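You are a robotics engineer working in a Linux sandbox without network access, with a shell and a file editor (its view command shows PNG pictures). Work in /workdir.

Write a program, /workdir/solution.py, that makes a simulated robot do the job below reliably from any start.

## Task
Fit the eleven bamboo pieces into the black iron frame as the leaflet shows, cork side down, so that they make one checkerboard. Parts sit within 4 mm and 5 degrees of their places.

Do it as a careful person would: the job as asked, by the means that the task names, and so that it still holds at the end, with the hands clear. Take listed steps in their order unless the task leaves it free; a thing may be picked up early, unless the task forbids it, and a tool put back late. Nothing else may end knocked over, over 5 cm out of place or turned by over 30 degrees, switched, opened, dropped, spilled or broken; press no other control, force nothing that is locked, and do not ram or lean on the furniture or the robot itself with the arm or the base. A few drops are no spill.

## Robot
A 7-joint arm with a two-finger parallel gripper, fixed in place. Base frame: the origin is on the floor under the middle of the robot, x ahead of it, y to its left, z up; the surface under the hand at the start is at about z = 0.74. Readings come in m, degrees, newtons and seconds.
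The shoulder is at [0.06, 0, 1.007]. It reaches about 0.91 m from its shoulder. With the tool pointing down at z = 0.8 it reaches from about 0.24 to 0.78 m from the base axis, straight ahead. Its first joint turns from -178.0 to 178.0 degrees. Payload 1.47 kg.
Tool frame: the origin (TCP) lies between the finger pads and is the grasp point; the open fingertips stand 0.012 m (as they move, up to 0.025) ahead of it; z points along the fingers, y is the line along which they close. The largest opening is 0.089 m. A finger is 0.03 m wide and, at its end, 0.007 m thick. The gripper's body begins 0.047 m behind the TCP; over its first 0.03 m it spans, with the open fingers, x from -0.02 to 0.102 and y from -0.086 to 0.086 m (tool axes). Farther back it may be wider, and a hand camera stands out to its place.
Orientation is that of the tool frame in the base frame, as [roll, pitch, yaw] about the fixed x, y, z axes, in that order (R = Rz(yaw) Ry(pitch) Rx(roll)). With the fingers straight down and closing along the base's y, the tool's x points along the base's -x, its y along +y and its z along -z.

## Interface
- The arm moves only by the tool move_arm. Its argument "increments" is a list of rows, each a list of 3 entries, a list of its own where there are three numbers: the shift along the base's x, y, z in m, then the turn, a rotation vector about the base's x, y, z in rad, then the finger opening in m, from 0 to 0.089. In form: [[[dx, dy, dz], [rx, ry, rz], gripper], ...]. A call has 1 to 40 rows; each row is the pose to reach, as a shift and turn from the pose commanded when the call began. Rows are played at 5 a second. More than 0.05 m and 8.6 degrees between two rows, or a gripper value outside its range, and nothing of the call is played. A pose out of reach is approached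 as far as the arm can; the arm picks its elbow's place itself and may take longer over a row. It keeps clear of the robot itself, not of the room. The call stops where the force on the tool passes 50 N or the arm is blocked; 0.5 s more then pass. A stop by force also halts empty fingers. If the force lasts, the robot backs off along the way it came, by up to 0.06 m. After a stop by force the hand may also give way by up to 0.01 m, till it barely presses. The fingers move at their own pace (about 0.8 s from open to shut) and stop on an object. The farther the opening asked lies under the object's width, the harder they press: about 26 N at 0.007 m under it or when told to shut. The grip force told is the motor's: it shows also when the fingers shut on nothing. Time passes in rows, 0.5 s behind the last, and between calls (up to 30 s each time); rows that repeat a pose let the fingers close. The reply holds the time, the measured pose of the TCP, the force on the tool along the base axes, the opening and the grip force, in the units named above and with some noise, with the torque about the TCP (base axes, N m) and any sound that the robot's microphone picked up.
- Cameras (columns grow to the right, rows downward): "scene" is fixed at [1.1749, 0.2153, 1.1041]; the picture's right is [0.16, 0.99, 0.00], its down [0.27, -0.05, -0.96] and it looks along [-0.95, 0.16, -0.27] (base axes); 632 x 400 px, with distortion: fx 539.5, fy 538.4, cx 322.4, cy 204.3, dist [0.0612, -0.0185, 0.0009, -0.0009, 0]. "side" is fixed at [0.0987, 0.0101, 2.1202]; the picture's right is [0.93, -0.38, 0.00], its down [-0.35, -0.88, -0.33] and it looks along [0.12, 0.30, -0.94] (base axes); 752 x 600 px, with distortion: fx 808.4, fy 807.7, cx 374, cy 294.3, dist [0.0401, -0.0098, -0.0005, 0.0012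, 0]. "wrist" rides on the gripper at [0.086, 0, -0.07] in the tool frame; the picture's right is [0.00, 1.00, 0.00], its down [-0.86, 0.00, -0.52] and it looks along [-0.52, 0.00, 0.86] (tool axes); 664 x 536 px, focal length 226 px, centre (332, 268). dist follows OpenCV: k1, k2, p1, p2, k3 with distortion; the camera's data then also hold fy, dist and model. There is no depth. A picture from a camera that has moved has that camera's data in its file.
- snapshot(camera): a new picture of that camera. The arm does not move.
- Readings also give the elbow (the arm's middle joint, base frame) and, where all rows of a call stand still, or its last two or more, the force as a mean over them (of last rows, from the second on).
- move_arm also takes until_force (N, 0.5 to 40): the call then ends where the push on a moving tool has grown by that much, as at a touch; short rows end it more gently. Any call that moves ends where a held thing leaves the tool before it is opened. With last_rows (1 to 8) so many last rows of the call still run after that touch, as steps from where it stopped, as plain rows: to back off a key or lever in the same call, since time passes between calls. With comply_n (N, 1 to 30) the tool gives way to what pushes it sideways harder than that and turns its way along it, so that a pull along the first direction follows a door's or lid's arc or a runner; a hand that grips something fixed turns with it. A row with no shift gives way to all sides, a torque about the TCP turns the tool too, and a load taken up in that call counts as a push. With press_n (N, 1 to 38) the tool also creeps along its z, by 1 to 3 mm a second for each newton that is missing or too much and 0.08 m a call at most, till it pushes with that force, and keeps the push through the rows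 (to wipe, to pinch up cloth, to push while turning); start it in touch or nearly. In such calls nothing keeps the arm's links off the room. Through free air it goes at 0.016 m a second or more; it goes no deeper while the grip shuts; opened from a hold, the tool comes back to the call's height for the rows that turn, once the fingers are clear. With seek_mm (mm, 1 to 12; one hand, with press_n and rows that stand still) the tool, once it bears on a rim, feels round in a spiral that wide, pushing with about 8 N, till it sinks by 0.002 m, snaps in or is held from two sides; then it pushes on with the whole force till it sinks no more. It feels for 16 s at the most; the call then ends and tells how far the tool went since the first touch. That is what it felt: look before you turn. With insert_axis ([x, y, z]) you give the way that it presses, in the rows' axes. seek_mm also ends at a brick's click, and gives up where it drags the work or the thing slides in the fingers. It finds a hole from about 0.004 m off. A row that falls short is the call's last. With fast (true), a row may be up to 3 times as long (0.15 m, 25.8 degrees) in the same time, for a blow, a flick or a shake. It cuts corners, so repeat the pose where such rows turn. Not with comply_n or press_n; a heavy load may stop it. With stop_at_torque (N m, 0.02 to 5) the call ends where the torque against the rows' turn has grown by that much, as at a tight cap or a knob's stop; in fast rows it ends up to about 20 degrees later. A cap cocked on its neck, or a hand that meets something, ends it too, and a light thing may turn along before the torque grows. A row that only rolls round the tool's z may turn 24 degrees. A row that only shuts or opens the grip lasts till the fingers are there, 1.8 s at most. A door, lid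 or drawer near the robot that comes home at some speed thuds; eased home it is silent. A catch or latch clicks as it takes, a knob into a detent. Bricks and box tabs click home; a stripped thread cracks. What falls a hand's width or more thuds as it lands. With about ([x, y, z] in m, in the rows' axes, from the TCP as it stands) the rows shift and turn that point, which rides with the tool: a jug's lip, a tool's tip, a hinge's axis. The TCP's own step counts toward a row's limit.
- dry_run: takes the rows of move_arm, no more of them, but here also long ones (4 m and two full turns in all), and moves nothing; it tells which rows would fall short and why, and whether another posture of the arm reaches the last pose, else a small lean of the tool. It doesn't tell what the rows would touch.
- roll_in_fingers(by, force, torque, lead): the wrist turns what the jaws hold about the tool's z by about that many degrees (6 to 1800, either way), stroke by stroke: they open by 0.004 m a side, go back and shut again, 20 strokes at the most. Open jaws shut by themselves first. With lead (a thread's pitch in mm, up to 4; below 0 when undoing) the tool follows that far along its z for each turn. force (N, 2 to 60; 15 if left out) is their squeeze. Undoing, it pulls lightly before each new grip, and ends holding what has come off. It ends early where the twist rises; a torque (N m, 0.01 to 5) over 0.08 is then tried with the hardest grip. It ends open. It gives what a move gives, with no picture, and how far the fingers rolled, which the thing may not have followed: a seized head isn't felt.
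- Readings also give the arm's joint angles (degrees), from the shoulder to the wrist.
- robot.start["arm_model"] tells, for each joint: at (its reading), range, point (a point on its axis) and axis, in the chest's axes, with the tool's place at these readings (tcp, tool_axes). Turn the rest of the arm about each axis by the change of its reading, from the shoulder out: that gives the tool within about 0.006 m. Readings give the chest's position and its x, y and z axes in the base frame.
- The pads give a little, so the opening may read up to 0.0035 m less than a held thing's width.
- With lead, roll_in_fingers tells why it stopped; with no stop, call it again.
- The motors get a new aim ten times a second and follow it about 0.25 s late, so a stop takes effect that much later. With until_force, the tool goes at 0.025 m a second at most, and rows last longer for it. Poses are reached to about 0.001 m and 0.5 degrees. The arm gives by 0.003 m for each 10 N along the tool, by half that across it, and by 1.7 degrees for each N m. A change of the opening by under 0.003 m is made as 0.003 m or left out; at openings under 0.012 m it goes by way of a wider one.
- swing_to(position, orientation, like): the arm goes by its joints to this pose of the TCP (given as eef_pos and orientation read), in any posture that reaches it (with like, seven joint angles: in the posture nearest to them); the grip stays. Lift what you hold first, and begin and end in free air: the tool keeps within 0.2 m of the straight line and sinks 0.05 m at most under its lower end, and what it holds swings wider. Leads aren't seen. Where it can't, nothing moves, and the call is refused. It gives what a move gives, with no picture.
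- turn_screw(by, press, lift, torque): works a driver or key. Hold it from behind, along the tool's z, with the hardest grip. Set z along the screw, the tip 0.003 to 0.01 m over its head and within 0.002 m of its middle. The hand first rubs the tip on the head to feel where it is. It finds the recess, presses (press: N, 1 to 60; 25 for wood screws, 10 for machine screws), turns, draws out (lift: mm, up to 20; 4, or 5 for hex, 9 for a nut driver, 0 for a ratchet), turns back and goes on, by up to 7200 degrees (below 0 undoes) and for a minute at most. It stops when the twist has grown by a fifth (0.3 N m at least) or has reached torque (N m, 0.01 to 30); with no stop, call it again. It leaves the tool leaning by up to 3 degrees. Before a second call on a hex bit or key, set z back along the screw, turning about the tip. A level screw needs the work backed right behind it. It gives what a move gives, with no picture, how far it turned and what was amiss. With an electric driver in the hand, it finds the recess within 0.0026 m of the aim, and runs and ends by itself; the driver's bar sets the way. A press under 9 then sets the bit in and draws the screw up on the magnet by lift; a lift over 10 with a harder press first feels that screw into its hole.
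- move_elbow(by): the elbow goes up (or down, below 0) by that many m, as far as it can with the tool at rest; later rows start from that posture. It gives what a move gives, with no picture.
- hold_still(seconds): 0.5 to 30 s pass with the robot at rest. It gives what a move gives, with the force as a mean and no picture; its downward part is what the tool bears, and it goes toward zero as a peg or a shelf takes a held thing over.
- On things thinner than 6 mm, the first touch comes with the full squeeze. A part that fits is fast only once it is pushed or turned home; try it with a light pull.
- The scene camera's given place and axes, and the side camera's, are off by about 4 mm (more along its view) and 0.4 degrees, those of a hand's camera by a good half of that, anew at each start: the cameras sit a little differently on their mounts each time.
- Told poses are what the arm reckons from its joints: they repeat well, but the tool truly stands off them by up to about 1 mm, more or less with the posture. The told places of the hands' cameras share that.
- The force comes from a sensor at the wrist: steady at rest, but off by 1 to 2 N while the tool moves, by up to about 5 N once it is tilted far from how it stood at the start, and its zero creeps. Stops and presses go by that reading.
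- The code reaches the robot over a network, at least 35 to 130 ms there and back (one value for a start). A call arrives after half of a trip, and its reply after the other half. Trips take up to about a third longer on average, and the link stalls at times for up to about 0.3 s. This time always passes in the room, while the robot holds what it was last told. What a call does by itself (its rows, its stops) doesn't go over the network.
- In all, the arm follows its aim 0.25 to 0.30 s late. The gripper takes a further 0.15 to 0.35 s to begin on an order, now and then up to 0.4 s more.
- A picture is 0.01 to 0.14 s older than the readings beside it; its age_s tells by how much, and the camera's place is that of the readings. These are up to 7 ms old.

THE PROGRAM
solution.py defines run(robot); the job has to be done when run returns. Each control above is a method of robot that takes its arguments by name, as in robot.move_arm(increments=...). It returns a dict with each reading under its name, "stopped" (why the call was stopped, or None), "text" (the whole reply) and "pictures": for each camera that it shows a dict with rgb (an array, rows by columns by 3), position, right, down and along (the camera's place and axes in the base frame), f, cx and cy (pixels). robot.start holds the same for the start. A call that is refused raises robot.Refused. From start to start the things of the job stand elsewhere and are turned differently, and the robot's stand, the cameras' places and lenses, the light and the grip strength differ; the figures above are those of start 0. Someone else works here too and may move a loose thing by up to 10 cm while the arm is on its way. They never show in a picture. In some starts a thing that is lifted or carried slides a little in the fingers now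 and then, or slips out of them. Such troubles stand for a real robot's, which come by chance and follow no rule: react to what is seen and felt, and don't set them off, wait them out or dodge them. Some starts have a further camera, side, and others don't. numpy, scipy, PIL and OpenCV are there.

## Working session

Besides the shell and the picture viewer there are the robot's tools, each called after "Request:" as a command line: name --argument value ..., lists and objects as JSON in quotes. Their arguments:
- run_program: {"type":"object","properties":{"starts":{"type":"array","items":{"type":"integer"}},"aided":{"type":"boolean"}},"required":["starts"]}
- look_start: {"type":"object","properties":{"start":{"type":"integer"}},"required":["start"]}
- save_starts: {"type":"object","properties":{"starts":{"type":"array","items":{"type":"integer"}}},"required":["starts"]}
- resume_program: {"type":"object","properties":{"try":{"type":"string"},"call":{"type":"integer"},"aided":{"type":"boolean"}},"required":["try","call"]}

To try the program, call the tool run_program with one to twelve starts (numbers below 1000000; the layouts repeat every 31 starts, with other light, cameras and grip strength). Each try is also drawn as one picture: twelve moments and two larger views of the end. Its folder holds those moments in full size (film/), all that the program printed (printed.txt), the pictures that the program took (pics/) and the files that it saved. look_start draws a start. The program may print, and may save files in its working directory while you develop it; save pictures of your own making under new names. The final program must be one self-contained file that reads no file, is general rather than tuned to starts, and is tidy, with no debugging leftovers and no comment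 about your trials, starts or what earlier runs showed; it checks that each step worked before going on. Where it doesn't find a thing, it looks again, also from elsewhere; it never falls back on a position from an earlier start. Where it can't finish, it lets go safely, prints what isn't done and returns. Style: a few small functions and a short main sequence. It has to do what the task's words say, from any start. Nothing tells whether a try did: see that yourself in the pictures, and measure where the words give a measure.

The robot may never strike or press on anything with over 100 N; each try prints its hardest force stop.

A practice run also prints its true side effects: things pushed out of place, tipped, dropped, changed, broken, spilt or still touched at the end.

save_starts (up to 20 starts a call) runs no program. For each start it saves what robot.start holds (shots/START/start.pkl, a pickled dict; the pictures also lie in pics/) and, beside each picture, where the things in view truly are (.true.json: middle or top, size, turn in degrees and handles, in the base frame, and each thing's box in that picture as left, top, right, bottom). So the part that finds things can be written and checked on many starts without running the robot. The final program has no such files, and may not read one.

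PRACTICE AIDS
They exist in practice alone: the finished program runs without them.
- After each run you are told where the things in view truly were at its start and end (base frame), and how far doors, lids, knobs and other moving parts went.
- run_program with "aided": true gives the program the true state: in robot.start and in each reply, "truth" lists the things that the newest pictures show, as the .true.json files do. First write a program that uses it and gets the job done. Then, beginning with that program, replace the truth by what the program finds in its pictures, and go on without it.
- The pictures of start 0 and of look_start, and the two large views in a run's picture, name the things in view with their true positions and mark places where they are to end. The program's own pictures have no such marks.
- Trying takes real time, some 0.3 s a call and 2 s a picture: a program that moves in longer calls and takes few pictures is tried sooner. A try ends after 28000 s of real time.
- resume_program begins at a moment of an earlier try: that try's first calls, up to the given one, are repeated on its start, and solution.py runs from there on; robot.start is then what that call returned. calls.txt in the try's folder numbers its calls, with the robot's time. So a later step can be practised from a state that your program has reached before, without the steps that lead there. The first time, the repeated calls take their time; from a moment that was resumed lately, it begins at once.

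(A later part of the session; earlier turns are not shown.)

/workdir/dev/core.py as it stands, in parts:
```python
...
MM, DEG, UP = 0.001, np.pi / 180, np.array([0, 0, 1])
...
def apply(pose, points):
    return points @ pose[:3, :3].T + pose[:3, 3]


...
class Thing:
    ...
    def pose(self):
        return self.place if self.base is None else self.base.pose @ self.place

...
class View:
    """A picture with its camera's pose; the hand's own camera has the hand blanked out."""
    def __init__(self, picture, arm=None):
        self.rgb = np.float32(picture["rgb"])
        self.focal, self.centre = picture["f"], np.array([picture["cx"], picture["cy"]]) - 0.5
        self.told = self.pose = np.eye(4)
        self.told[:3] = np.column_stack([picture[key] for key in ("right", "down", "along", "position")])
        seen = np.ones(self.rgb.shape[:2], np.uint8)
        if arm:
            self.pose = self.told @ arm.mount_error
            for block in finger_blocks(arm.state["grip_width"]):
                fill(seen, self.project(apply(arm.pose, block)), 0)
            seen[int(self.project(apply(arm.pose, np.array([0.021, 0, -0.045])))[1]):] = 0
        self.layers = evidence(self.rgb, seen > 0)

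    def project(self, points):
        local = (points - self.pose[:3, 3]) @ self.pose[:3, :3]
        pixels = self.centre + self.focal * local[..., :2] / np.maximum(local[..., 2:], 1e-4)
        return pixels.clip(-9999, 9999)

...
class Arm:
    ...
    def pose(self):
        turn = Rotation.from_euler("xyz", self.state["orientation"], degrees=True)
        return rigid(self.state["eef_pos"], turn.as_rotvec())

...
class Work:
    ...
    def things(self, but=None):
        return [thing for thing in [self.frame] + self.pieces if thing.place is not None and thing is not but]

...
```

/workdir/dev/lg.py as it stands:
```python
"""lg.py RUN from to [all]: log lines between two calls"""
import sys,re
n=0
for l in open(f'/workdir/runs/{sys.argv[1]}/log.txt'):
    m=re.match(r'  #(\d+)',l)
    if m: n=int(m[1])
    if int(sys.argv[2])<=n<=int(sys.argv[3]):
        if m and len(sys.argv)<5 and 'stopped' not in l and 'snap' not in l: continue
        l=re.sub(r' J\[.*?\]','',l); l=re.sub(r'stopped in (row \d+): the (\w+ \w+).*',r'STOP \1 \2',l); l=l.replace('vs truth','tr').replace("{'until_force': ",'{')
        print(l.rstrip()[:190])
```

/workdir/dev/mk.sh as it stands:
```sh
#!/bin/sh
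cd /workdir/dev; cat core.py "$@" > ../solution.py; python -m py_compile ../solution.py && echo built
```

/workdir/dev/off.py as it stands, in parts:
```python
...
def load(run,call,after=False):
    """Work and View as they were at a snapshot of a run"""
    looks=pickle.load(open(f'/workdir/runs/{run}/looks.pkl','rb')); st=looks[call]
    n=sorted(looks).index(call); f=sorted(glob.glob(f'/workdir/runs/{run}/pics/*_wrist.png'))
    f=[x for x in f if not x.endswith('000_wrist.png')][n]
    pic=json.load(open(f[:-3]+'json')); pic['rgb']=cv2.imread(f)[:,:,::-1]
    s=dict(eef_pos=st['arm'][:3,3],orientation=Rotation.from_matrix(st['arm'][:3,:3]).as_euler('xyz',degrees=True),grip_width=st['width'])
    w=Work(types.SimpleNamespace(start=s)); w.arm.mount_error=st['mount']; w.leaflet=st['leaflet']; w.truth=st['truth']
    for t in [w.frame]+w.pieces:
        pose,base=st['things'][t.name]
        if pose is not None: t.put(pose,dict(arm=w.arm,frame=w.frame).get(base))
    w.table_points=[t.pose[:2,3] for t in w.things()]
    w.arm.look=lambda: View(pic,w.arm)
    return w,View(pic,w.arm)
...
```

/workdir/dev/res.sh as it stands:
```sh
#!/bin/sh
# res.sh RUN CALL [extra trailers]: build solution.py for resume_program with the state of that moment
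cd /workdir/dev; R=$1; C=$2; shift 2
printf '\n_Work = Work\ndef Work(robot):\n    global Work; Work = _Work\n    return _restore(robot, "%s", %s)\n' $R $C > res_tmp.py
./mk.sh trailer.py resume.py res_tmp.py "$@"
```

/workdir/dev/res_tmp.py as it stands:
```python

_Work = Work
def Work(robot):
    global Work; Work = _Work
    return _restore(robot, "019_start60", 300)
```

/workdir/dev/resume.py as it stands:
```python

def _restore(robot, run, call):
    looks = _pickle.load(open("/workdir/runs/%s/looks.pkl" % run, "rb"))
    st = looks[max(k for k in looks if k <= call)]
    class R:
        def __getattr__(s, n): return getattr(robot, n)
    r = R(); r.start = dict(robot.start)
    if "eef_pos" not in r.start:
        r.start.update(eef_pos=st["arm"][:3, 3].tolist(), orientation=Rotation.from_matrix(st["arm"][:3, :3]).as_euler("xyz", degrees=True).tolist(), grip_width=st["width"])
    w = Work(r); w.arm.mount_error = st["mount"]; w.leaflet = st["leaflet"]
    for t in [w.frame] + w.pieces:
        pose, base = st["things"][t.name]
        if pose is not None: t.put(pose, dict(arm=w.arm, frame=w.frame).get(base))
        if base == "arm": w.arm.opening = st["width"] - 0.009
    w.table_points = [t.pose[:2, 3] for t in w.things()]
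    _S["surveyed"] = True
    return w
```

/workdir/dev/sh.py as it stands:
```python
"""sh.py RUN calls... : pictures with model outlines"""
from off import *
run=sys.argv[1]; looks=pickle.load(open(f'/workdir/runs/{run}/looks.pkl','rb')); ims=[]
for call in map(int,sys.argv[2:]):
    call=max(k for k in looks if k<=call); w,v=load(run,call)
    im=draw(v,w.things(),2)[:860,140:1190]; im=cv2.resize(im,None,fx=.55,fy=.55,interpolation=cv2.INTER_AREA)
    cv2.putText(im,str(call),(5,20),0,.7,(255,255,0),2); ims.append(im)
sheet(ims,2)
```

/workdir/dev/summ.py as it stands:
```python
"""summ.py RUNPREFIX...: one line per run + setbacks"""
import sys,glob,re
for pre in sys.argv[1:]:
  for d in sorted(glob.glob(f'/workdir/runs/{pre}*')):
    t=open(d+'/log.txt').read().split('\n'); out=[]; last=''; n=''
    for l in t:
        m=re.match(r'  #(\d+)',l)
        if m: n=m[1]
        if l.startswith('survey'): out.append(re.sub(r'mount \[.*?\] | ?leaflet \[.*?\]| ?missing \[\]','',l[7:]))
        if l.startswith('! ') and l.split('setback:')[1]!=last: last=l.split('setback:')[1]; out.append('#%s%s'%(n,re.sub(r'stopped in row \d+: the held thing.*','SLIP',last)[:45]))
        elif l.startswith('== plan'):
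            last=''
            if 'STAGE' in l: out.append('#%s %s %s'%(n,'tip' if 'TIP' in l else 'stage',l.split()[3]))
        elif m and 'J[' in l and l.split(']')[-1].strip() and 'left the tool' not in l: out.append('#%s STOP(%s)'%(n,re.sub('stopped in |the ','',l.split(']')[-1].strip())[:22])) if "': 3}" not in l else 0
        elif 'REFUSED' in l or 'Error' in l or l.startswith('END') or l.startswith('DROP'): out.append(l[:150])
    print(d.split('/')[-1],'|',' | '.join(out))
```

```bash
cd /workdir/dev; cp core.py core_v7.py; python summ.py 021 | cut -c1-500; grep -A9 " > push" ../runs/021_start60/log.txt | sed 's/ J\[[^]]*\]//' | cut -c1-190 | head -14; grep -c " > push" ../runs/021_start60/log.txt; grep -n "^ > " ../runs/021_start60/log.txt | awk '{print $3}' | tr '\n' ' '
```

```text
021_start60 | #28 STOP(row 12: force on tool ) | #29 piece 10 did not go in | #30 there is no room to put piece 10 down | #31 STOP(row 15: force on tool ) | #60 STOP(row 11: force on tool ) | #68 STOP(row 11: force on tool ) | #69 piece 10 did not go in | #70 there is no room to put piece 10 down | #71 STOP(row 15: force on tool ) | #98 STOP(row 11: force on tool ) | #107 STOP(row 11: force on tool ) | #108 piece 10 did not go in | #109 there is no room to put piece 10 down | #110 STOP(row 15: f
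0
measure_piece take insert recover set_down search inspect check_seats measure_piece take insert recover set_down search inspect check_seats measure_piece take insert recover set_down search inspect check_seats measure_piece take insert recover set_down search inspect check_seats measure_piece take insert recover set_down search inspect check_seats measure_piece take insert recover set_down search inspect check_seats measure_piece take insert recover set_down search inspect check_seats measure_piece take insert recover set_down search inspect check_seats measure_piece take insert recover set_down search inspect check_seats measure_piece take insert recover set_down search inspect check_seats measure_piece take insert check_seats measure_piece take insert check_seats inspect check_seats 
```

```bash
cd /workdir/dev; python lg.py 021_start60 28 62 | grep -v "snapshot" | grep "piece 8\|piece 10\|seats\|way\|^ >" | cut -c1-200 | head -30; echo; python lg.py 019_start60 294 310 | grep "piece 8\|seats" | cut -c1-200
```

```text
! insert setback: piece 10 did not go in
! next_step setback: piece 10 did not go in
 > recover
 > set_down
! resting_place setback: there is no room to put piece 10 down
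! set_down setback: there is no room to put piece 10 down
 > search
    stock missing [('piece 10', [0.389, 0.453, 0.78], 46)]
    fit piece 10 n5 0.97 moved [0.55 -5.90 24.58 | 41.30 16.31 8.60]  tr [ 0.7 -0.1 -0.5] yaw -1.8 tilt 46 mytilt 44
    fit piece 10 n1 0.26 moved [0.08 1.45 0.00 | -0.00 -0.00 -0.58]  tr [ -0.4   2.5 -30. ] yaw -2.4 tilt 46 mytilt 0
 > inspect
 > check_seats
    seats 1:-0.3,-0.3,-0.6 2:-0.0,0.3,0.8 3:-0.1,0.4,0.4 4:0.6,0.0,-0.2 5:0.4,0.2,-0.2 6:0.1,-0.5,-0.7 7:-0.4,0.1,-0.5 8:-0.5,0.5,-1.0 9:-0.2,-0.3,-0.2
    fit piece 8 n1 0.97 moved [6.43 0.55 0.02 | -0.15 2.07 0.99] slot [5.99 0.92 0.02 | -0.15 2.07 0.00] tr [-0.2 -0.1  0.1] yaw -0.3 tilt 0 mytilt 2
== plan piece 10 cost 2.3 width 20 grip [10.  8. 33.]: r0.57 az52 turn52 lean43 -> r0.58 az54 turn36 lean-0 SLOT (2.4s)
 > measure_piece
    fit piece 10 n2 0.94 moved [-0.32 0.20 0.13 | 0.27 0.16 0.25]  tr [ 0.4  0.  -0.4] yaw -1.5 tilt 46 mytilt 45
 > take
 > insert
    fit piece 10 n1 0.93 moved [0.02 -0.32 0.41 | 0.42 0.01 0.01]  tr [ 0.1 -0.2 -0.1] yaw 0.6 tilt 1 mytilt 0
    seats 1:-0.3,-0.4,-0.6 2:-0.1,0.4,0.6 3:-0.1,0.4,0.5 4:0.6,0.0,-0.3 5:0.4,0.1,-0.2 6:0.1,-0.4,-0.7 7:-0.4,-0.0,-0.5 8:6.5,0.8,0.0 9:-0.1,-0.3,-0.0
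    way in [4.00 -0.75 0.00 | 0.00 0.00 0.75]

 > check_seats
    seats 1:-0.2,-0.3,-0.7 2:0.0,0.3,0.7 3:-0.3,0.5,0.1 4:0.6,-0.0,-0.2 5:0.3,0.2,-0.1 6:0.2,-0.4,-0.8 7:-0.4,0.1,-0.5 8:-0.4,0.7,-0.9 9:-0.1,-0.2,-0.2
    fit piece 8 n1 0.95 moved [5.94 0.54 0.34 | -0.04 1.78 0.79] slot [5.53 1.16 0.34 | -0.04 1.78 -0.11] tr [0.1 0.1 0.3] yaw -0.4 tilt 0 mytilt 2
! check_seats setback: piece 8 does not sit in its slot
! inspect setback: piece 8 does not sit in its slot
! next_step setback: piece 8 does not sit in its slot
    stock missing [('piece 8', [0.371, 0.476, 0.758], 0)]
    fit piece 8 n6 0.97 moved [-0.60 0.22 -1.90 | 0.45 -0.16 0.78]  tr [ 0.6  0.2 -0.1] yaw -0.2 tilt 0 mytilt 0
    fit piece 8 n1 0.52 moved [-0.09 -0.30 0.00 | 0.00 -0.00 -0.03]  tr [ 0.5 -0.1 -8. ] yaw -0.3 tilt 0 mytilt 0
! plan_move setback: no grip reaches piece 8 and its slot
! next_step setback: no grip reaches piece 8 and its slot
```

```bash
cd /workdir/dev; python - <<'EOF'
t=open('resume.py').read()
t=t.replace('''    w.table_points = [t.pose[:2, 3] for t in w.things()]
''','''    first = next(s for k, s in sorted(looks.items()) if sum(p is not None for p, _ in s["things"].values()) > 6)
    w.table_points = [p[:2, 3] for p, _ in first["things"].values() if p is not None]
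''')
open('resume.py','w').write(t)
EOF
./res.sh 019_start60 300
```

```text
built
```

Request:
resume_program --try "019_start60" --call 300 --aided true

```text
start 60: the program ran to its end; ended at 961 s after 206 calls; force stops 0; side effects: none; picture: runs/022_start60/film.png
truly, at the start (base frame, m): iron frame middle [0.364, 0.518, 0.749], turned 1.0 degrees; long bamboo piece middle [0.482, 0.318, 0.75], turned -146.0 degrees; square bamboo piece middle [0.51, 0.581, 0.75], turned 168.0 degrees; corner bamboo piece middle [0.139, 0.346, 0.75], turned 48.0 degrees; hooked bamboo piece middle [0.185, 0.429, 0.75], turned 11.0 degrees; stepped bamboo piece middle [0.525, 0.496, 0.75], turned -73.0 degrees; tee bamboo piece middle [0.2, 0.568, 0.75], turned -155.0 degrees; notched bamboo piece middle [0.586, 0.578, 0.75], turned -124.0 degrees; thick bamboo piece middle [0.32, 0.363, 0.75], turned 77.0 degrees; zigzag bamboo piece middle [0.048, 0.582, 0.75], turned -136.0 degrees; angle bamboo piece middle [0.593, 0.346, 0.75], turned 98.0 degrees; crooked bamboo piece middle [0.088, 0.46, 0.75], turned 119.0 degrees; corn holder middle [-0.016, 0.47, 0.749], turned 160.0 degrees; corn holder middle [-0.057, 0.566, 0.749], turned -165.0 degrees; corn holder middle [-0.103, 0.454, 0.749], turned 120.0 degrees; half corn cob middle [-0.06, 0.328, 0.762], turned -10.0 degrees
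truly, at the end (base frame, m): iron frame middle [0.364, 0.518, 0.749], turned 1.0 degrees; long bamboo piece middle [0.323, 0.443, 0.758], turned 0.0 degrees; square bamboo piece middle [0.375, 0.476, 0.758], turned -177.0 degrees; corner bamboo piece middle [0.302, 0.495, 0.758], turned 0.0 degrees; hooked bamboo piece middle [0.544, 0.463, 0.75], turned 0.0 degrees; stepped bamboo piece middle [0.301, 0.527, 0.758], turned 0.0 degrees; tee bamboo piece middle [0.428, 0.508, 0.758], turned 1.0 degrees; notched bamboo piece middle [0.417, 0.539, 0.758], turned 0.0 degrees; thick bamboo piece middle [0.32, 0.363, 0.75], turned 77.0 degrees; zigzag bamboo piece middle [0.333, 0.528, 0.758], turned 1.0 degrees; angle bamboo piece middle [0.312, 0.485, 0.758], turned 1.0 degrees; crooked bamboo piece middle [0.375, 0.528, 0.758], turned 2.0 degrees; leaflet middle [0.36, 0.737, 0.873], turned 0.0 degrees; corn holder middle [-0.016, 0.47, 0.749], turned 160.0 degrees; corn holder middle [-0.057, 0.566, 0.749], turned -165.0 degrees; half corn cob middle [-0.06, 0.328, 0.762], turned -10.0 degrees
Not done: piece 8, piece 10, piece 11. Last setback: no grip reaches piece 8 and its slot.
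calls 206 seated 8 cpu 75
```

```bash
cd /workdir/dev; grep -n "^ > " ../runs/022_start60/log.txt | awk '{print $3}' | head -24 | tr '\n' ' '; echo; python lg.py 022_start60 0 70 | grep -v "snapshot" | grep "piece 8\|seats\|way\|push\|STOP" | cut -c1-190 | head -20
```

```text
measure_piece take insert recover set_down inspect check_seats push search recover search inspect check_seats recover search inspect check_seats recover search inspect check_seats push search push 
    seats 1:-0.3,-0.2,-0.7 2:0.1,-0.3,0.6 3:-0.4,-0.1,0.3 4:0.6,-0.1,-0.2 5:0.4,0.2,-0.1 6:0.1,-0.6,-0.7 7:-0.4,0.0,-0.5 8:-0.5,-0.6,-0.9 9:-0.1,-0.4,-0.2
    way in [0.75 -3.50 -0.00 | 0.00 0.00 0.75]
  #13 move n12 {10} t558 pos [0.3981, 0.4693, 0.801] ori [179.9, 0.1, -88.5] g20.5/18 F[-0.3, -0.7, 1.5] STOP row 12 force on
    seats 1:-0.3,-0.3,-0.8 2:0.1,-0.3,0.6 3:-0.4,-0.1,0.3 4:0.6,-0.1,-0.2 5:0.3,0.2,-0.1 6:0.1,-0.5,-0.7 7:-0.4,0.1,-0.5 8:-0.5,-0.6,-0.9 9:-0.1,-0.4,-0.2
    way in [0.75 -3.50 -0.00 | -0.00 -0.00 0.75]
  #21 move n11 {10} t568 pos [0.3984, 0.4696, 0.8014] ori [-179.7, 0.2, -88.5] g20.5/18 F[-0.2, -0.7, 1.1] STOP row 11 force on
  #26 move n8 {3} t579 pos [0.5544, 0.4702, 0.7733] ori [179.8, 0.2, -90.0] g20.5/18 F[0.1, -0.6, 0.9] STOP row 8 force on
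 > check_seats
    seats 1:-0.3,-0.2,-0.8 2:-0.0,0.3,0.8 3:-0.0,0.3,0.5 4:0.7,0.0,-0.2 5:0.4,0.2,-0.2 6:0.1,-0.4,-0.7 7:-0.4,0.1,-0.5 8:-0.5,0.3,-0.9 9:-0.2,-0.4,-0.2
    fit piece 8 n1 0.93 moved [6.92 0.62 0.24 | -0.10 1.99 1.39] slot [6.41 0.85 0.23 | -0.08 1.99 0.52] tr [ 0.2 -0.1  0. ] yaw -0.7 tilt 0 mytilt 2
 > push
    seats 1:-0.4,-0.2,-0.6 2:-0.2,0.6,0.8 3:-0.1,0.6,0.5 4:0.6,0.3,-0.3 5:0.4,0.3,-0.3 6:0.0,-0.3,-0.7 7:-0.4,0.3,-0.6 8:7.0,1.0,0.5 9:-0.2,-0.3,-0.1
    stock missing [('piece 8', [0.373, 0.476, 0.758], 0)]
    fit piece 8 n7 0.97 moved [8.02 0.78 0.36 | -0.17 -1.07 -179.00]  tr [ 0.4 -0.3  0.2] yaw -0.3 tilt 0 mytilt 1
    fit piece 8 n1 0.50 moved [0.05 -0.19 0.00 | -0.00 -0.00 -0.04]  tr [ 0.4 -0.5 -8. ] yaw -0.3 tilt 0 mytilt 0
! plan_move setback: no grip reaches piece 8 and its slot
! next_step setback: no grip reaches piece 8 and its slot
    stock missing [('piece 8', [0.373, 0.476, 0.758], 0)]
    fit piece 8 n7 0.97 moved [8.00 0.72 0.32 | -0.70 -1.44 -179.02]  tr [ 0.4 -0.3  0.1] yaw -0.3 tilt 0 mytilt 1
    fit piece 8 n1 0.48 moved [0.06 -0.03 0.00 | -0.00 -0.00 -0.01]  tr [ 0.5 -0.4 -8. ] yaw -0.3 tilt 0 mytilt 0
```

```bash
cd /workdir/dev; grep -A9 " > push" ../runs/022_start60/log.txt | sed 's/ J\[[^]]*\]//' | grep -v seats | cut -c1-200 | head -9; python sh.py 022_start60 36 43
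```

```text
 > push
  #37 move n7  t597 pos [0.4042, 0.4559, 0.8279] ori [179.7, 0.4, 91.0] g0.0/19 F[0.0, -0.1, 0.5] 
  #38 snapshot
    fit frame n1 0.98 moved [-0.09 0.09 -0.19 | -0.07 -0.00 0.04]  vs truth [ 0.8  0.  -0.2] yaw -0.2 tilt 0 mytilt 0
  #39 move n23 {'until_force': 5} t603 pos [0.4043, 0.456, 0.7844] ori [179.7, 0.4, 91.1] g0.0/19 F[-0.1, -1.8, 4.2] 
  #40 move n2  t604 pos [0.4066, 0.4563, 0.7844] ori [179.7, 0.4, 91.1] g0.0/19 F[0.0, -2.8, 4.0] 
  #41 move n3  t605 pos [0.4057, 0.4561, 0.8275] ori [179.6, 0.4, 91.1] g0.0/19 F[-0.1, -0.3, 0.6] 
 > search
  #42 move n16  t609 pos [0.3966, 0.4217, 0.9195] ori [-179.6, -0.2, -18.6] g88.9/0 F[0.1, -0.8, 0.5] 
```

View /workdir/dev/g.png

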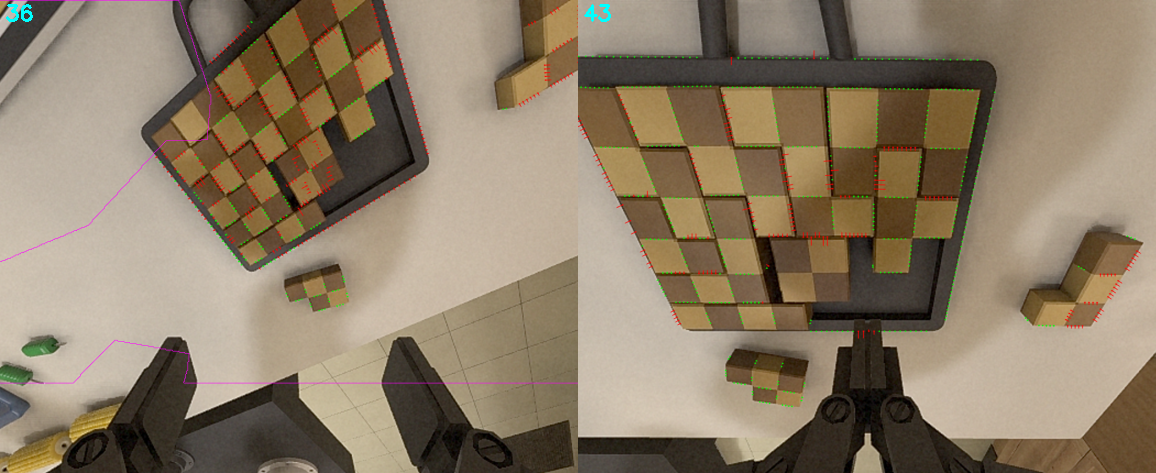

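```bash
cd /workdir/dev; python - <<'EOF'
from off import *
run='022_start60'; fs=sorted(glob.glob(f'/workdir/runs/{run}/pics/*_wrist.png'))
looks=pickle.load(open(f'/workdir/runs/{run}/looks.pkl','rb')); st=looks[38]
for f in fs:
    pic=json.load(open(f[:-3]+'json'))
    if norm(np.array(pic['position'])-apply(st['arm'],np.array([.086,0,-.07])))<.005: break
pic['rgb']=cv2.imread(f)[:,:,::-1]; v=View(pic); v.pose=v.told@st['mount']; sc=8
im=cv2.resize((255*(v.rgb[:,:,::-1]/255)**.45).astype('u1'),None,fx=sc,fy=sc,interpolation=cv2.INTER_CUBIC); raw=im.copy()
P=lambda y,z: tuple(((v.project(apply(st['arm'],np.array([.015,y*MM,.0243-z*MM])))+.5)*sc).astype(int).tolist())
for z in range(0,41,5): cv2.line(im,P(-20,z),P(20,z),(0,255,255),1); cv2.putText(im,str(z),P(21,z),0,.5,(0,255,255),1)
for y in range(-20,21,5): cv2.line(im,P(y,0),P(y,40),(0,255,255),1)
x,y=P(0,15); cv2.imwrite('g.png',np.hstack([raw[y-260:y+260,x-260:x+260],im[y-260:y+260,x-260:x+260]]))
EOF
```

```text
(no output)
```

View /workdir/dev/g.png

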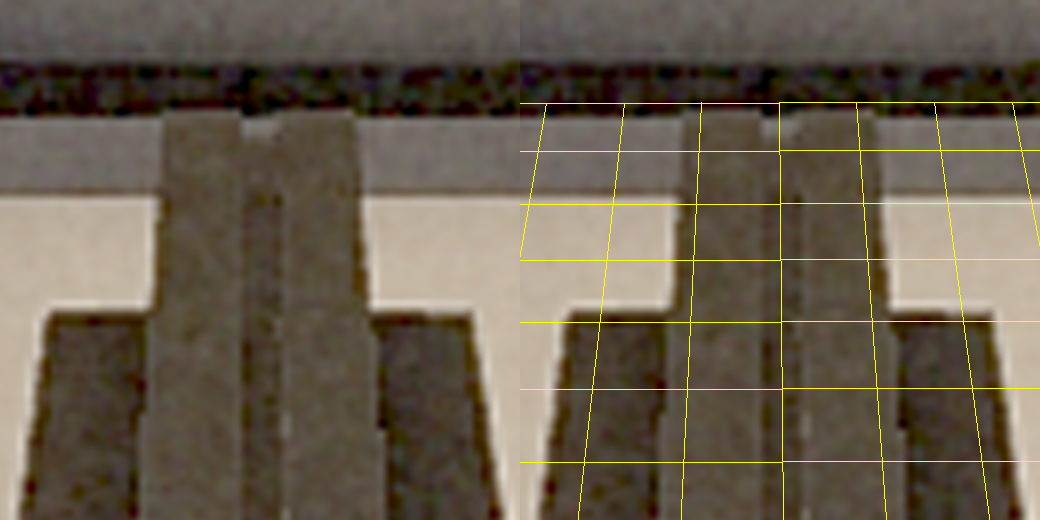

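```bash
cd /workdir/dev; wc -l core.py; sed -n 1,430p core.py
```

```text
1291 core.py
"""Fits the eleven bamboo pieces into the iron frame, in the leaflet's order.

Things are found by matching their shapes to the pictures, and measured by laying their
outlines on the pictures' edges. Poses are 4 x 4 matrices in the base frame, in m and rad.
"""
from collections import namedtuple
from contextlib import suppress
from copy import copy
from dataclasses import dataclass, field
from itertools import product

import cv2
import numpy as np
from numpy.linalg import inv, norm
from scipy import fft
from scipy.spatial.transform import Rotation

MM, DEG, UP = 0.001, np.pi / 180, np.array([0, 0, 1])

# The leaflet's board, with the handle at the top and a dark cell at the top left.
LAYOUT = ("12233444",
          "11223454",
          "61723355",
          "66788A5B",
          "77788ABB",
          "9999AABB")
TABLE = 0.74
PITCH, HEIGHT, INSET, BEVEL, CORK = 21 * MM, 20 * MM, 0.25 * MM, 1.2 * MM, 2 * MM
FEET, FLOOR, RIM, CORNER = 3.2 * MM, 8 * MM, 15.2 * MM, 6 * MM
POCKET, OUTSIDE = np.array([84.6, 63.6]) * MM, np.array([95.4, 74.4]) * MM
LEAFLET_CELL, LEAFLET_SLOPE, LEAFLET_HALF_WIDTH, LEAFLET_TOP = 33 * MM, 60 * DEG, 0.21, 0.265

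SHOULDER = np.array([0.06, 0.0, 1.007])
UPPER_ARM, FOREARM, FOREARM_KINK, WRIST_OFFSET, HAND_LENGTH = 0.2977, 0.3512, 12.75 * DEG, 0.076, 0.247
PAD, WIDEST, REACH, TALLEST = 0.03, 0.089, 0.95, 0.075
HOVER, CARRY, ENGAGED, RELEASE = 0.045, 0.042, 0.0135, 0.008
HAND_CORNERS = np.array([(x, side * y, z) for side in (-1, 1) for x, y, z in (
    (0.104, 0.03, -0.045), (0.11, 0.03, -0.1), (0.025, 0.086, -0.045), (-0.025, 0.086, -0.045),
    (-0.04, 0.06, -0.075), (0.05, 0.05, -0.3), (-0.05, 0.05, -0.3))])

# So many steps may pass without one more piece being seated.
PATIENCE = 36

# Tones of blocks; they also number the layers of a picture's evidence.
SEEN, LIGHT, DARK, IRON, WOOD = range(5)

# Shares of a thing's edges that lie where they should.
WRONG, UNSEEN, RIGHT = 0.45, 0.55, 0.65

# How far (along its own x, y, z, and about them) a measurement may expect a thing to be off.
FIXED = np.full(6, 1e-7)
LYING = np.array([5 * MM, 5 * MM, 1e-7, 1e-7, 1e-7, 4 * DEG])
NEARBY = np.array([5 * MM, 5 * MM, 0.7 * MM, 0.1 * DEG, 0.1 * DEG, 4 * DEG])
SEATED = np.array([0.5 * MM, 0.5 * MM, 1e-7, 1e-7, 1e-7, 0.7 * DEG])
SETTLING = np.array([2 * MM] * 3 + [2 * DEG] * 3)
FREE = np.array([5 * MM] * 3 + [6 * DEG] * 3)
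MOUNT = np.array([3 * MM] * 3 + [0.3 * DEG] * 3)


class Setback(Exception):
    """A step did not work out, and has to be begun anew."""


# ---------------------------------------------------------------- geometry

def rigid(shift=(0, 0, 0), turn=(0, 0, 0)):
    pose = np.eye(4)
    pose[:3, :3], pose[:3, 3] = Rotation.from_rotvec(turn).as_matrix(), shift
    return pose


def apply(pose, points):
    return points @ pose[:3, :3].T + pose[:3, 3]


def raised(pose, by):
    return rigid((0, 0, by)) @ pose


def difference(start, end):
    """Shift and turn, in the base's axes, that lead from one pose to the other."""
    turn = Rotation.from_matrix(end[:3, :3] @ start[:3, :3].T).as_rotvec()
    return np.r_[end[:3, 3] - start[:3, 3], turn]


def nudged(pose, change):
    moved = rigid(turn=change[3:]) @ pose
    moved[:3, 3] = pose[:3, 3] + change[:3]
    return moved


def heading(pose):
    return np.arctan2(pose[1, 0], pose[0, 0])


def turned(axis, angle):
    return rigid(turn=np.multiply(axis, angle))


def on_table(pose):
    return rigid((*pose[:2, 3], TABLE), (0, 0, heading(pose)))


def close(pose, other, distance, angle):
    change = difference(pose, other)
    return norm(change[:3]) < distance and norm(change[3:]) < angle


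def bearing_of(point):
    """The direction in which a point lies from the arm's first axis."""
    return np.arctan2(point[1] - SHOULDER[1], point[0] - SHOULDER[0])


def wrap(angle):
    return (angle + np.pi) % (2 * np.pi) - np.pi


def box(low, high):
    return np.array(list(product(*zip(low, high))))


# The turns that lay a piece on its cork, on each of its sides, and on its top.
UPRIGHT, *FALLEN = (turned(axis, np.pi / 2) for axis in (
    (0, 0, 0), (1, 0, 0), (-1, 0, 0), (0, 1, 0), (0, -1, 0), (2, 0, 0)))


def resting_face(pose):
    return max([UPRIGHT, *FALLEN], key=lambda face: face[2, :3] @ pose[2, :3])


# ---------------------------------------------------------------- the things

@dataclass(eq=False)
class Thing:
    """Convex blocks to look for, boxes to keep clear of, and a place on a base that may move."""
    name: str
    blocks: list
    boxes: np.ndarray
    underside: list = field(default_factory=list)
    slot: np.ndarray = None
    base: object = None
    place: np.ndarray = None
    last_seen: np.ndarray = None

    @property
    def pose(self):
        return self.place if self.base is None else self.base.pose @ self.place

    def put(self, pose, base=None):
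        self.base, self.place = base, pose if base is None else inv(base.pose) @ pose

    def lose(self):
        self.last_seen, self.base, self.place = self.pose, None, None

    def corners(self, pose):
        return apply(pose, np.vstack([box(*ends) for ends in self.boxes]))

    def visible_blocks(self, pose):
        return self.blocks + (self.underside if pose[2, 2] < 0.6 else [])

    def stood(self, turn, spot, level=TABLE):
        """The pose in which the thing, turned so, stands on a spot."""
        corners = self.corners(turn)
        return rigid((*spot - corners[:, :2].mean(0), level - corners[:, 2].min())) @ turn

    def flattened(self, pose):
        """The pose nearest to this one in which the thing lies flat on the table."""
        face = resting_face(pose)
        return self.stood(turned(UP, heading(pose @ inv(face))) @ face, self.corners(pose)[:, :2].mean(0))

    def distance(self, points):
        """How far each of the points is outside the thing."""
        local = apply(inv(self.pose), points)[..., None, :]
        return np.maximum(self.boxes[:, 0] - local, local - self.boxes[:, 1]).max(-1).min(-1)


def make_piece(mark):
    cells = [(x, -y) for y, row in enumerate(LAYOUT) for x, cell in enumerate(row) if cell == mark]
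    middle = (np.min(cells, 0) + np.max(cells, 0)) / 2
    blocks, corks, boxes = [], [], []
    for x, y in cells:
        bare = np.array([[(x + side, y) not in cells, (x, y + side) not in cells] for side in (-1, 1)])
        inward = bare * [[1], [-1]]
        sides = ((x, y) - middle + [[-0.5], [0.5]]) * PITCH + inward * INSET
        top = box(*np.c_[sides + inward * BEVEL, (0, HEIGHT)])[1::2]
        blocks.append((np.vstack([box(*np.c_[sides, (CORK, HEIGHT - BEVEL)]), top]), LIGHT if (x + y) % 2 else DARK))
        corks.append((box(*np.c_[sides, (0, CORK)]), DARK))
        boxes.append(np.c_[sides, (0, HEIGHT)])
    slot = rigid((*(middle - (3.5, -2.5)) * PITCH, FLOOR))
    return Thing(f"piece {int(mark, 16)}", blocks, np.array(boxes), corks, slot)


def make_frame():
    arc = np.array([(quarter * 90 + step * 30) * DEG for quarter in range(4) for step in range(4)])
    centres = np.repeat([[1, 1], [-1, 1], [-1, -1], [1, -1]], 4, axis=0) * (OUTSIDE - CORNER)
    ring = centres + CORNER * np.c_[np.cos(arc), np.sin(arc)]
    slab = np.array([(x, y, z) for x, y in ring for z in (FEET, RIM)])
    bends = [box((x - 4, y - 4, 8), (x + 4, y + 4, 16)) * MM
             for x, y in ((-27, 76), (-22, 103), (-13, 110), (13, 110), (22, 103), (27, 76))]
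    handle = [np.vstack(ends) for ends in zip(bends, bends[1:])]
    (x, y), (u, v) = OUTSIDE, POCKET
    boxes = [[(-x, -y, 0), (x, y, FLOOR)], [(-0.032, y, 0), (0.032, 0.116, RIM + 2 * MM)],
             [(-x, -y, 0), (-u, y, RIM)], [(u, -y, 0), (x, y, RIM)],
             [(-x, -y, 0), (x, -v, RIM)], [(-x, v, 0), (x, y, RIM)]]
    return Thing("frame", [(corners, IRON) for corners in [slab] + handle], np.array(boxes))


def leaflet_distance(leaflet, points, half_width=LEAFLET_HALF_WIDTH):
    """How far the points are from the leaflet, whose pose is that of the middle of its foot."""
    if leaflet is None:
        return np.ones(len(points))
    x, y, z = apply(inv(leaflet), points).T
    front = z * np.cos(LEAFLET_SLOPE) - y * np.sin(LEAFLET_SLOPE)
    return np.max([front, abs(x) - half_width, z - LEAFLET_TOP], axis=0)


def fingertip(opening):
    """How far the fingertips stand ahead of the TCP."""
    return np.interp(opening, (0, 0.02, 0.041, 0.062, 0.089), (0.0243, 0.0251, 0.0239, 0.0206, 0.012))


def finger_blocks(opening):
    tip, half = fingertip(opening), opening / 2
    pad = box((-0.016, half - MM, tip - 0.03), (0.016, half + 0.009, tip + MM))
    knuckle = box((-0.018, half - MM, tip - 0.06), (0.018, half + 0.019, tip - 0.033))
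    root = box((-0.02, 0.7 * half + 0.005, -0.06), (0.016, 0.4 * half + 0.052, -0.045))
    return [np.vstack(ends) * (1, side, 1) for ends in ((pad, knuckle), (knuckle, root)) for side in (-1, 1)]


# ---------------------------------------------------------------- pictures

def fill(image, points, value):
    cv2.fillConvexPoly(image, cv2.convexHull(np.round(points * 16).astype(np.int32)), value, shift=4)


def peek(image, points):
    columns, rows = np.round(points).astype(int).T
    return image[rows.clip(0, image.shape[0] - 1), columns.clip(0, image.shape[1] - 1)]


def evidence(rgb, seen):
    """Per pixel, from 0 to 1: seen, light cell, dark cell, far darker than the table, any cell."""
    level = np.log(cv2.GaussianBlur(rgb, (0, 0), 0.8) + 3)
    pixels = level[seen][::7]
    whiteness = pixels.min(1)
    level -= np.median(pixels[whiteness >= np.percentile(whiteness, 80)], axis=0)
    warm, red = level[..., 0] - level[..., 2], level[..., 0] - level[..., 1]
    wood = np.clip(0.5 + (red + 0.04 * warm - 0.11) / 0.06, 0, 1)
    light = np.clip(0.5 + (0.2 * warm - red + 0.092) / 0.05, 0, 1)
    dim = np.maximum(np.clip((-level.min(2) - 0.6) / 0.5, 0, 1), wood)
    return [np.float32(layer * seen) for layer in (1, wood * light, wood * (1 - light), dim, wood)]


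class View:
    """A picture with its camera's pose; the hand's own camera has the hand blanked out."""

    def __init__(self, picture, arm=None):
        self.rgb = np.float32(picture["rgb"])
        self.focal, self.centre = picture["f"], np.array([picture["cx"], picture["cy"]]) - 0.5
        self.told = self.pose = np.eye(4)
        self.told[:3] = np.column_stack([picture[key] for key in ("right", "down", "along", "position")])
        seen = np.ones(self.rgb.shape[:2], np.uint8)
        if arm:
            self.pose = self.told @ arm.mount_error
            for block in finger_blocks(arm.state["grip_width"]):
                fill(seen, self.project(apply(arm.pose, block)), 0)
            seen[int(self.project(apply(arm.pose, np.array([0.021, 0, -0.045])))[1]):] = 0
        self.layers = evidence(self.rgb, seen > 0)

    def project(self, points):
        local = (points - self.pose[:3, 3]) @ self.pose[:3, :3]
        pixels = self.centre + self.focal * local[..., :2] / np.maximum(local[..., 2:], 1e-4)
        return pixels.clip(-9999, 9999)

    def without(self, things):
        """A copy of the view in which the cells that the things account for are faded out."""
        tones = np.zeros(self.rgb.shape[:2], np.uint8)
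        for _, corners, tone in stack(self, things):
            fill(tones, self.project(corners), tone)
        known = sum(cv2.dilate(np.float32(tones == tone), None) * self.layers[tone] for tone in (LIGHT, DARK))
        bare = copy(self)
        bare.layers = [layer * (1 - 0.88 * known) for layer in self.layers]
        return bare

    def shows(self, point):
        return self.from_above(point, 3, 0.01)[SEEN].mean()

    def from_above(self, middle, half, grain):
        """The layers of evidence, laid on a level grid round a point."""
        ticks = np.arange(-half, half + 1) * grain
        points = np.dstack(np.meshgrid(ticks, ticks, [0])) + middle
        pixels = np.float32(self.project(points))
        return [cv2.remap(layer, pixels, None, cv2.INTER_LINEAR) for layer in self.layers]


def overlap(layer, masks):
    """The layer's sum under each mask, for every shift that keeps the mask inside it."""
    size, shifts = (fft.next_fast_len(len(layer)),) * 2, len(layer) - masks.shape[1] + 1
    spectrum = fft.rfft2(layer, size) * fft.rfft2(np.float32(masks), size).conj()
    return fft.irfft2(spectrum, size)[:, :shifts, :shifts]


def stamps(thing, poses, eye, middle, grain, border):
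    """For each pose, the thing's tones as they look from the eye, cast on the level of middle."""
    shapes, shades = zip(*thing.visible_blocks(poses[0]))
    blocks = [np.array([apply(pose, corners) for pose in poses]) for corners in shapes]
    cast = [(eye - middle + (block - eye) * (middle[2] - eye[2]) / (block[..., 2:] - eye[2]))[..., :2] / grain
            for block in blocks]
    cast = [points - 0.35 * np.sign(points - points.mean(1, keepdims=True)) for points in cast]
    half = int(min(max(abs(points).max() for points in cast), 0.25 / grain)) + border + 1
    tones = np.zeros((len(poses), 2 * half + 1, 2 * half + 1), np.uint8)
    far_to_near = np.argsort([-norm(block.mean(1) - eye, axis=1) for block in blocks], axis=0).T
    for n, order in enumerate(far_to_near):
        for k in order:
            fill(tones[n], cast[k][n] + half, shades[k])
    return tones


def match(views, thing, poses, span, grain):
    """The best of the poses, shifted by up to span, and how well it explains the pictures (0 to 1)."""
    middle = poses[0][:3, 3] + (0, 0, 0.012)
    margin, border = int(span / grain), round(0.008 / grain)
    own_tones, any_tone, weight = ((LIGHT, DARK), WOOD, 1) if thing.underside else ((IRON,), IRON, 3)
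    hits = np.zeros((len(poses), 2 * margin + 1, 2 * margin + 1), np.float32)
    area = hits + (PITCH / grain) ** 2 / 2
    for view in views:
        tones = stamps(thing, poses, view.pose[:3, 3], middle, grain, border)
        layers = view.from_above(middle, tones.shape[1] // 2 + margin, grain)
        around = np.array([cv2.dilate(stamp, None, iterations=border) > 0 for stamp in tones]) & (tones == 0)
        hits += sum(overlap(layers[tone], tones == tone) for tone in own_tones)
        area += overlap(layers[SEEN], tones > 0) + weight * overlap(layers[any_tone], around)
    share = hits / area
    n, row, column = np.unravel_index(share.argmax(), share.shape)
    return rigid(((column - margin) * grain, (row - margin) * grain, 0)) @ poses[n], share.max()


def spun(pose, by=np.pi, step=7.5 * DEG):
    """The pose turned about the vertical in steps, up to an angle either way."""
    return [nudged(pose, (0, 0, 0, 0, 0, angle)) for angle in np.arange(-by, by + 1e-6, step)]


def stack(view, things):
    """The things' blocks before the camera, in the order in which they cover one another."""
    def cover(block):
        middle = block[1].mean(0)
        return block[2] != IRON, round((middle[2] - TABLE) / HEIGHT - 0.7), -norm(middle - view.pose[:3, 3])
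    poses = [thing.pose for thing in things]
    blocks = [(n, apply(pose, corners), tone) for n, pose in enumerate(poses)
              for corners, tone in things[n].visible_blocks(pose)]
    return sorted((block for block in blocks if apply(inv(view.pose), block[1])[:, 2].min() > 0.01), key=cover)


def outline(view, things):
    """Points on the visible edges between tones, with their outward normals, things and tones."""
    blocks = stack(view, things)
    ranks = np.zeros(view.rgb.shape[:2], np.uint8)
    rows = [np.zeros((0, 8))]
    for rank, (owner, corners, tone) in enumerate(blocks, 1):
        pixels = view.project(corners)
        fill(ranks, pixels, rank)
        hull = cv2.convexHull(np.float32(pixels), returnPoints=False)[:, 0]
        for a, b in zip(hull, np.roll(hull, -1)):
            length = norm(pixels[b] - pixels[a])
            if length > 9 and (tone != IRON or len(corners) > 16):
                shares = np.linspace(3 / length, 1 - 3 / length, min(int(length / 5), 60) + 2)[1:-1, None]
                normal = (pixels[b] - pixels[a])[::-1] * (1, -1) / length
                points = corners[a] + shares * (corners[b] - corners[a])
                rows.append(np.c_[points, np.tile((*normal, rank, owner, tone), (len(points), 1))])
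    rows = np.vstack(rows)
    points, normals, (rank, owner, tone) = rows[:, :3], rows[:, 3:5], rows[:, 5:].astype(int).T
    ranks[view.layers[SEEN] == 0] = ranks[:3] = ranks[:, :3] = ranks[:, -3:] = 255
    inside, outside, beyond = (peek(ranks, view.project(points) + step * normals) for step in (-2.5, 2, 4))
    owners, tones = np.array([(-1, 0)] + [block[::2] for block in blocks] + [(-1, 0)] * 255).T
    low = points[:, 2] - np.array([thing.corners(thing.pose)[:, 2].min() for thing in things])[owner] < 8 * MM
    keep = (inside == rank) & (outside < rank) & (outside == beyond) & (tones[outside] != tone)
    keep &= ~low | (tone == IRON)
    inner, seam = owners[outside] == owner, np.isin(tones[outside], (LIGHT, DARK))
    trust = np.select([inner, low | seam, tone == IRON], [1.5, 0.08, 1], 0.4)
    chequered = inner & np.array([thing.pose[2, 2] > 0.6 for thing in things])[owner]
    return [values[keep] for values in (points, normals, owner, tone, chequered, trust)]


def edge_offsets(view, pixels, normals, reach):
    """How far along each normal the nearest clear step in colour lies, and how clear it is."""
    across = np.arange(-reach - 2.5, reach + 2.6, 0.5)
    lines = pixels[:, None] + across[:, None] * normals[:, None]
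    along = (normals[:, ::-1] * (1, -1))[:, None]
    colour = np.mean([cv2.remap(view.rgb, np.float32(lines + step * along), None, cv2.INTER_LINEAR)
                      for step in range(-2, 3)], axis=0)

    def slope(values):
        return values[:, 4:] - values[:, :-4] + 2 * (values[:, 3:-1] - values[:, 1:-3])
    steep = norm(slope(colour ** 2.1), axis=2)
    before, here, after = steep[:, :-2], steep[:, 1:-1], steep[:, 2:]
    contrast = norm(slope(colour) / (colour[:, 2:-2] + 10), axis=2)[:, 1:-1]
    merit = contrast * (here >= before) * (here > after) / (1 + (across[3:-3] / reach) ** 2)
    offsets = across[3:-3] + 0.25 * (before - after) / np.minimum(before - 2 * here + after, -1e-6)
    best = np.arange(len(pixels)), merit.argmax(1)
    return np.where(merit[best] > 0, offsets[best], reach), np.minimum(merit[best], 1)


def edge_equations(view, things, reach):
    """Offsets of the edges from the outlines, and how they change as things and camera move."""
    points, normals, owner, tone, chequered, trust = outline(view, things)
    if not len(points):
        return None
    pixels = view.project(points)
    offsets, clear = edge_offsets(view, pixels, normals, reach)
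    pull = np.stack([((view.project(points + step) - pixels) * normals).sum(1) for step in np.eye(3) * 1e-5], 1) * 1e5
    rates = np.zeros((len(points), len(things) + 1, 6))
    for n, mover in enumerate(things + [view]):
        sense = np.array([-1 if mover is view else mover in (thing, thing.base) for thing in things])[owner, None]
        axes, origin = mover.pose[:3, :3], mover.pose[:3, 3]
        rates[:, n] = sense * np.c_[pull @ axes, np.cross(points - origin, pull) @ axes]
    brighter = peek(view.rgb, pixels - 3 * normals).sum(1) > peek(view.rgb, pixels + 3 * normals).sum(1)
    wooden = (peek(view.layers[WOOD], pixels - 2.5 * normals) > 0.3) & (~chequered | (brighter == (tone == LIGHT)))
    return rates, offsets, trust, clear, (wooden | (tone == IRON)) & (clear > 0.3)


def edge_share(rates, weights, on_edge):
    """The share of a thing's edges that lie right, of all or of those that run one way; UNSEEN without any."""
    ways = abs(rates[:, 0]) > abs(rates[:, 1])
    hits, counts = (np.bincount(ways, weights * rates.any(1) * part, 2) for part in (on_edge, 1))
    return min((hits.sum() + 4 * UNSEEN) / (counts.sum() + 4), *(hits + 8) / (counts + 8))


def refine(views, play, camera_play=FIXED, reaches=(6, 4, 2, 1.5)):
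    """Moves the things, within their play, till their outlines lie on the edges in the pictures.

    Returns for each thing the share of its edges that do so, with those of the things on it.
```

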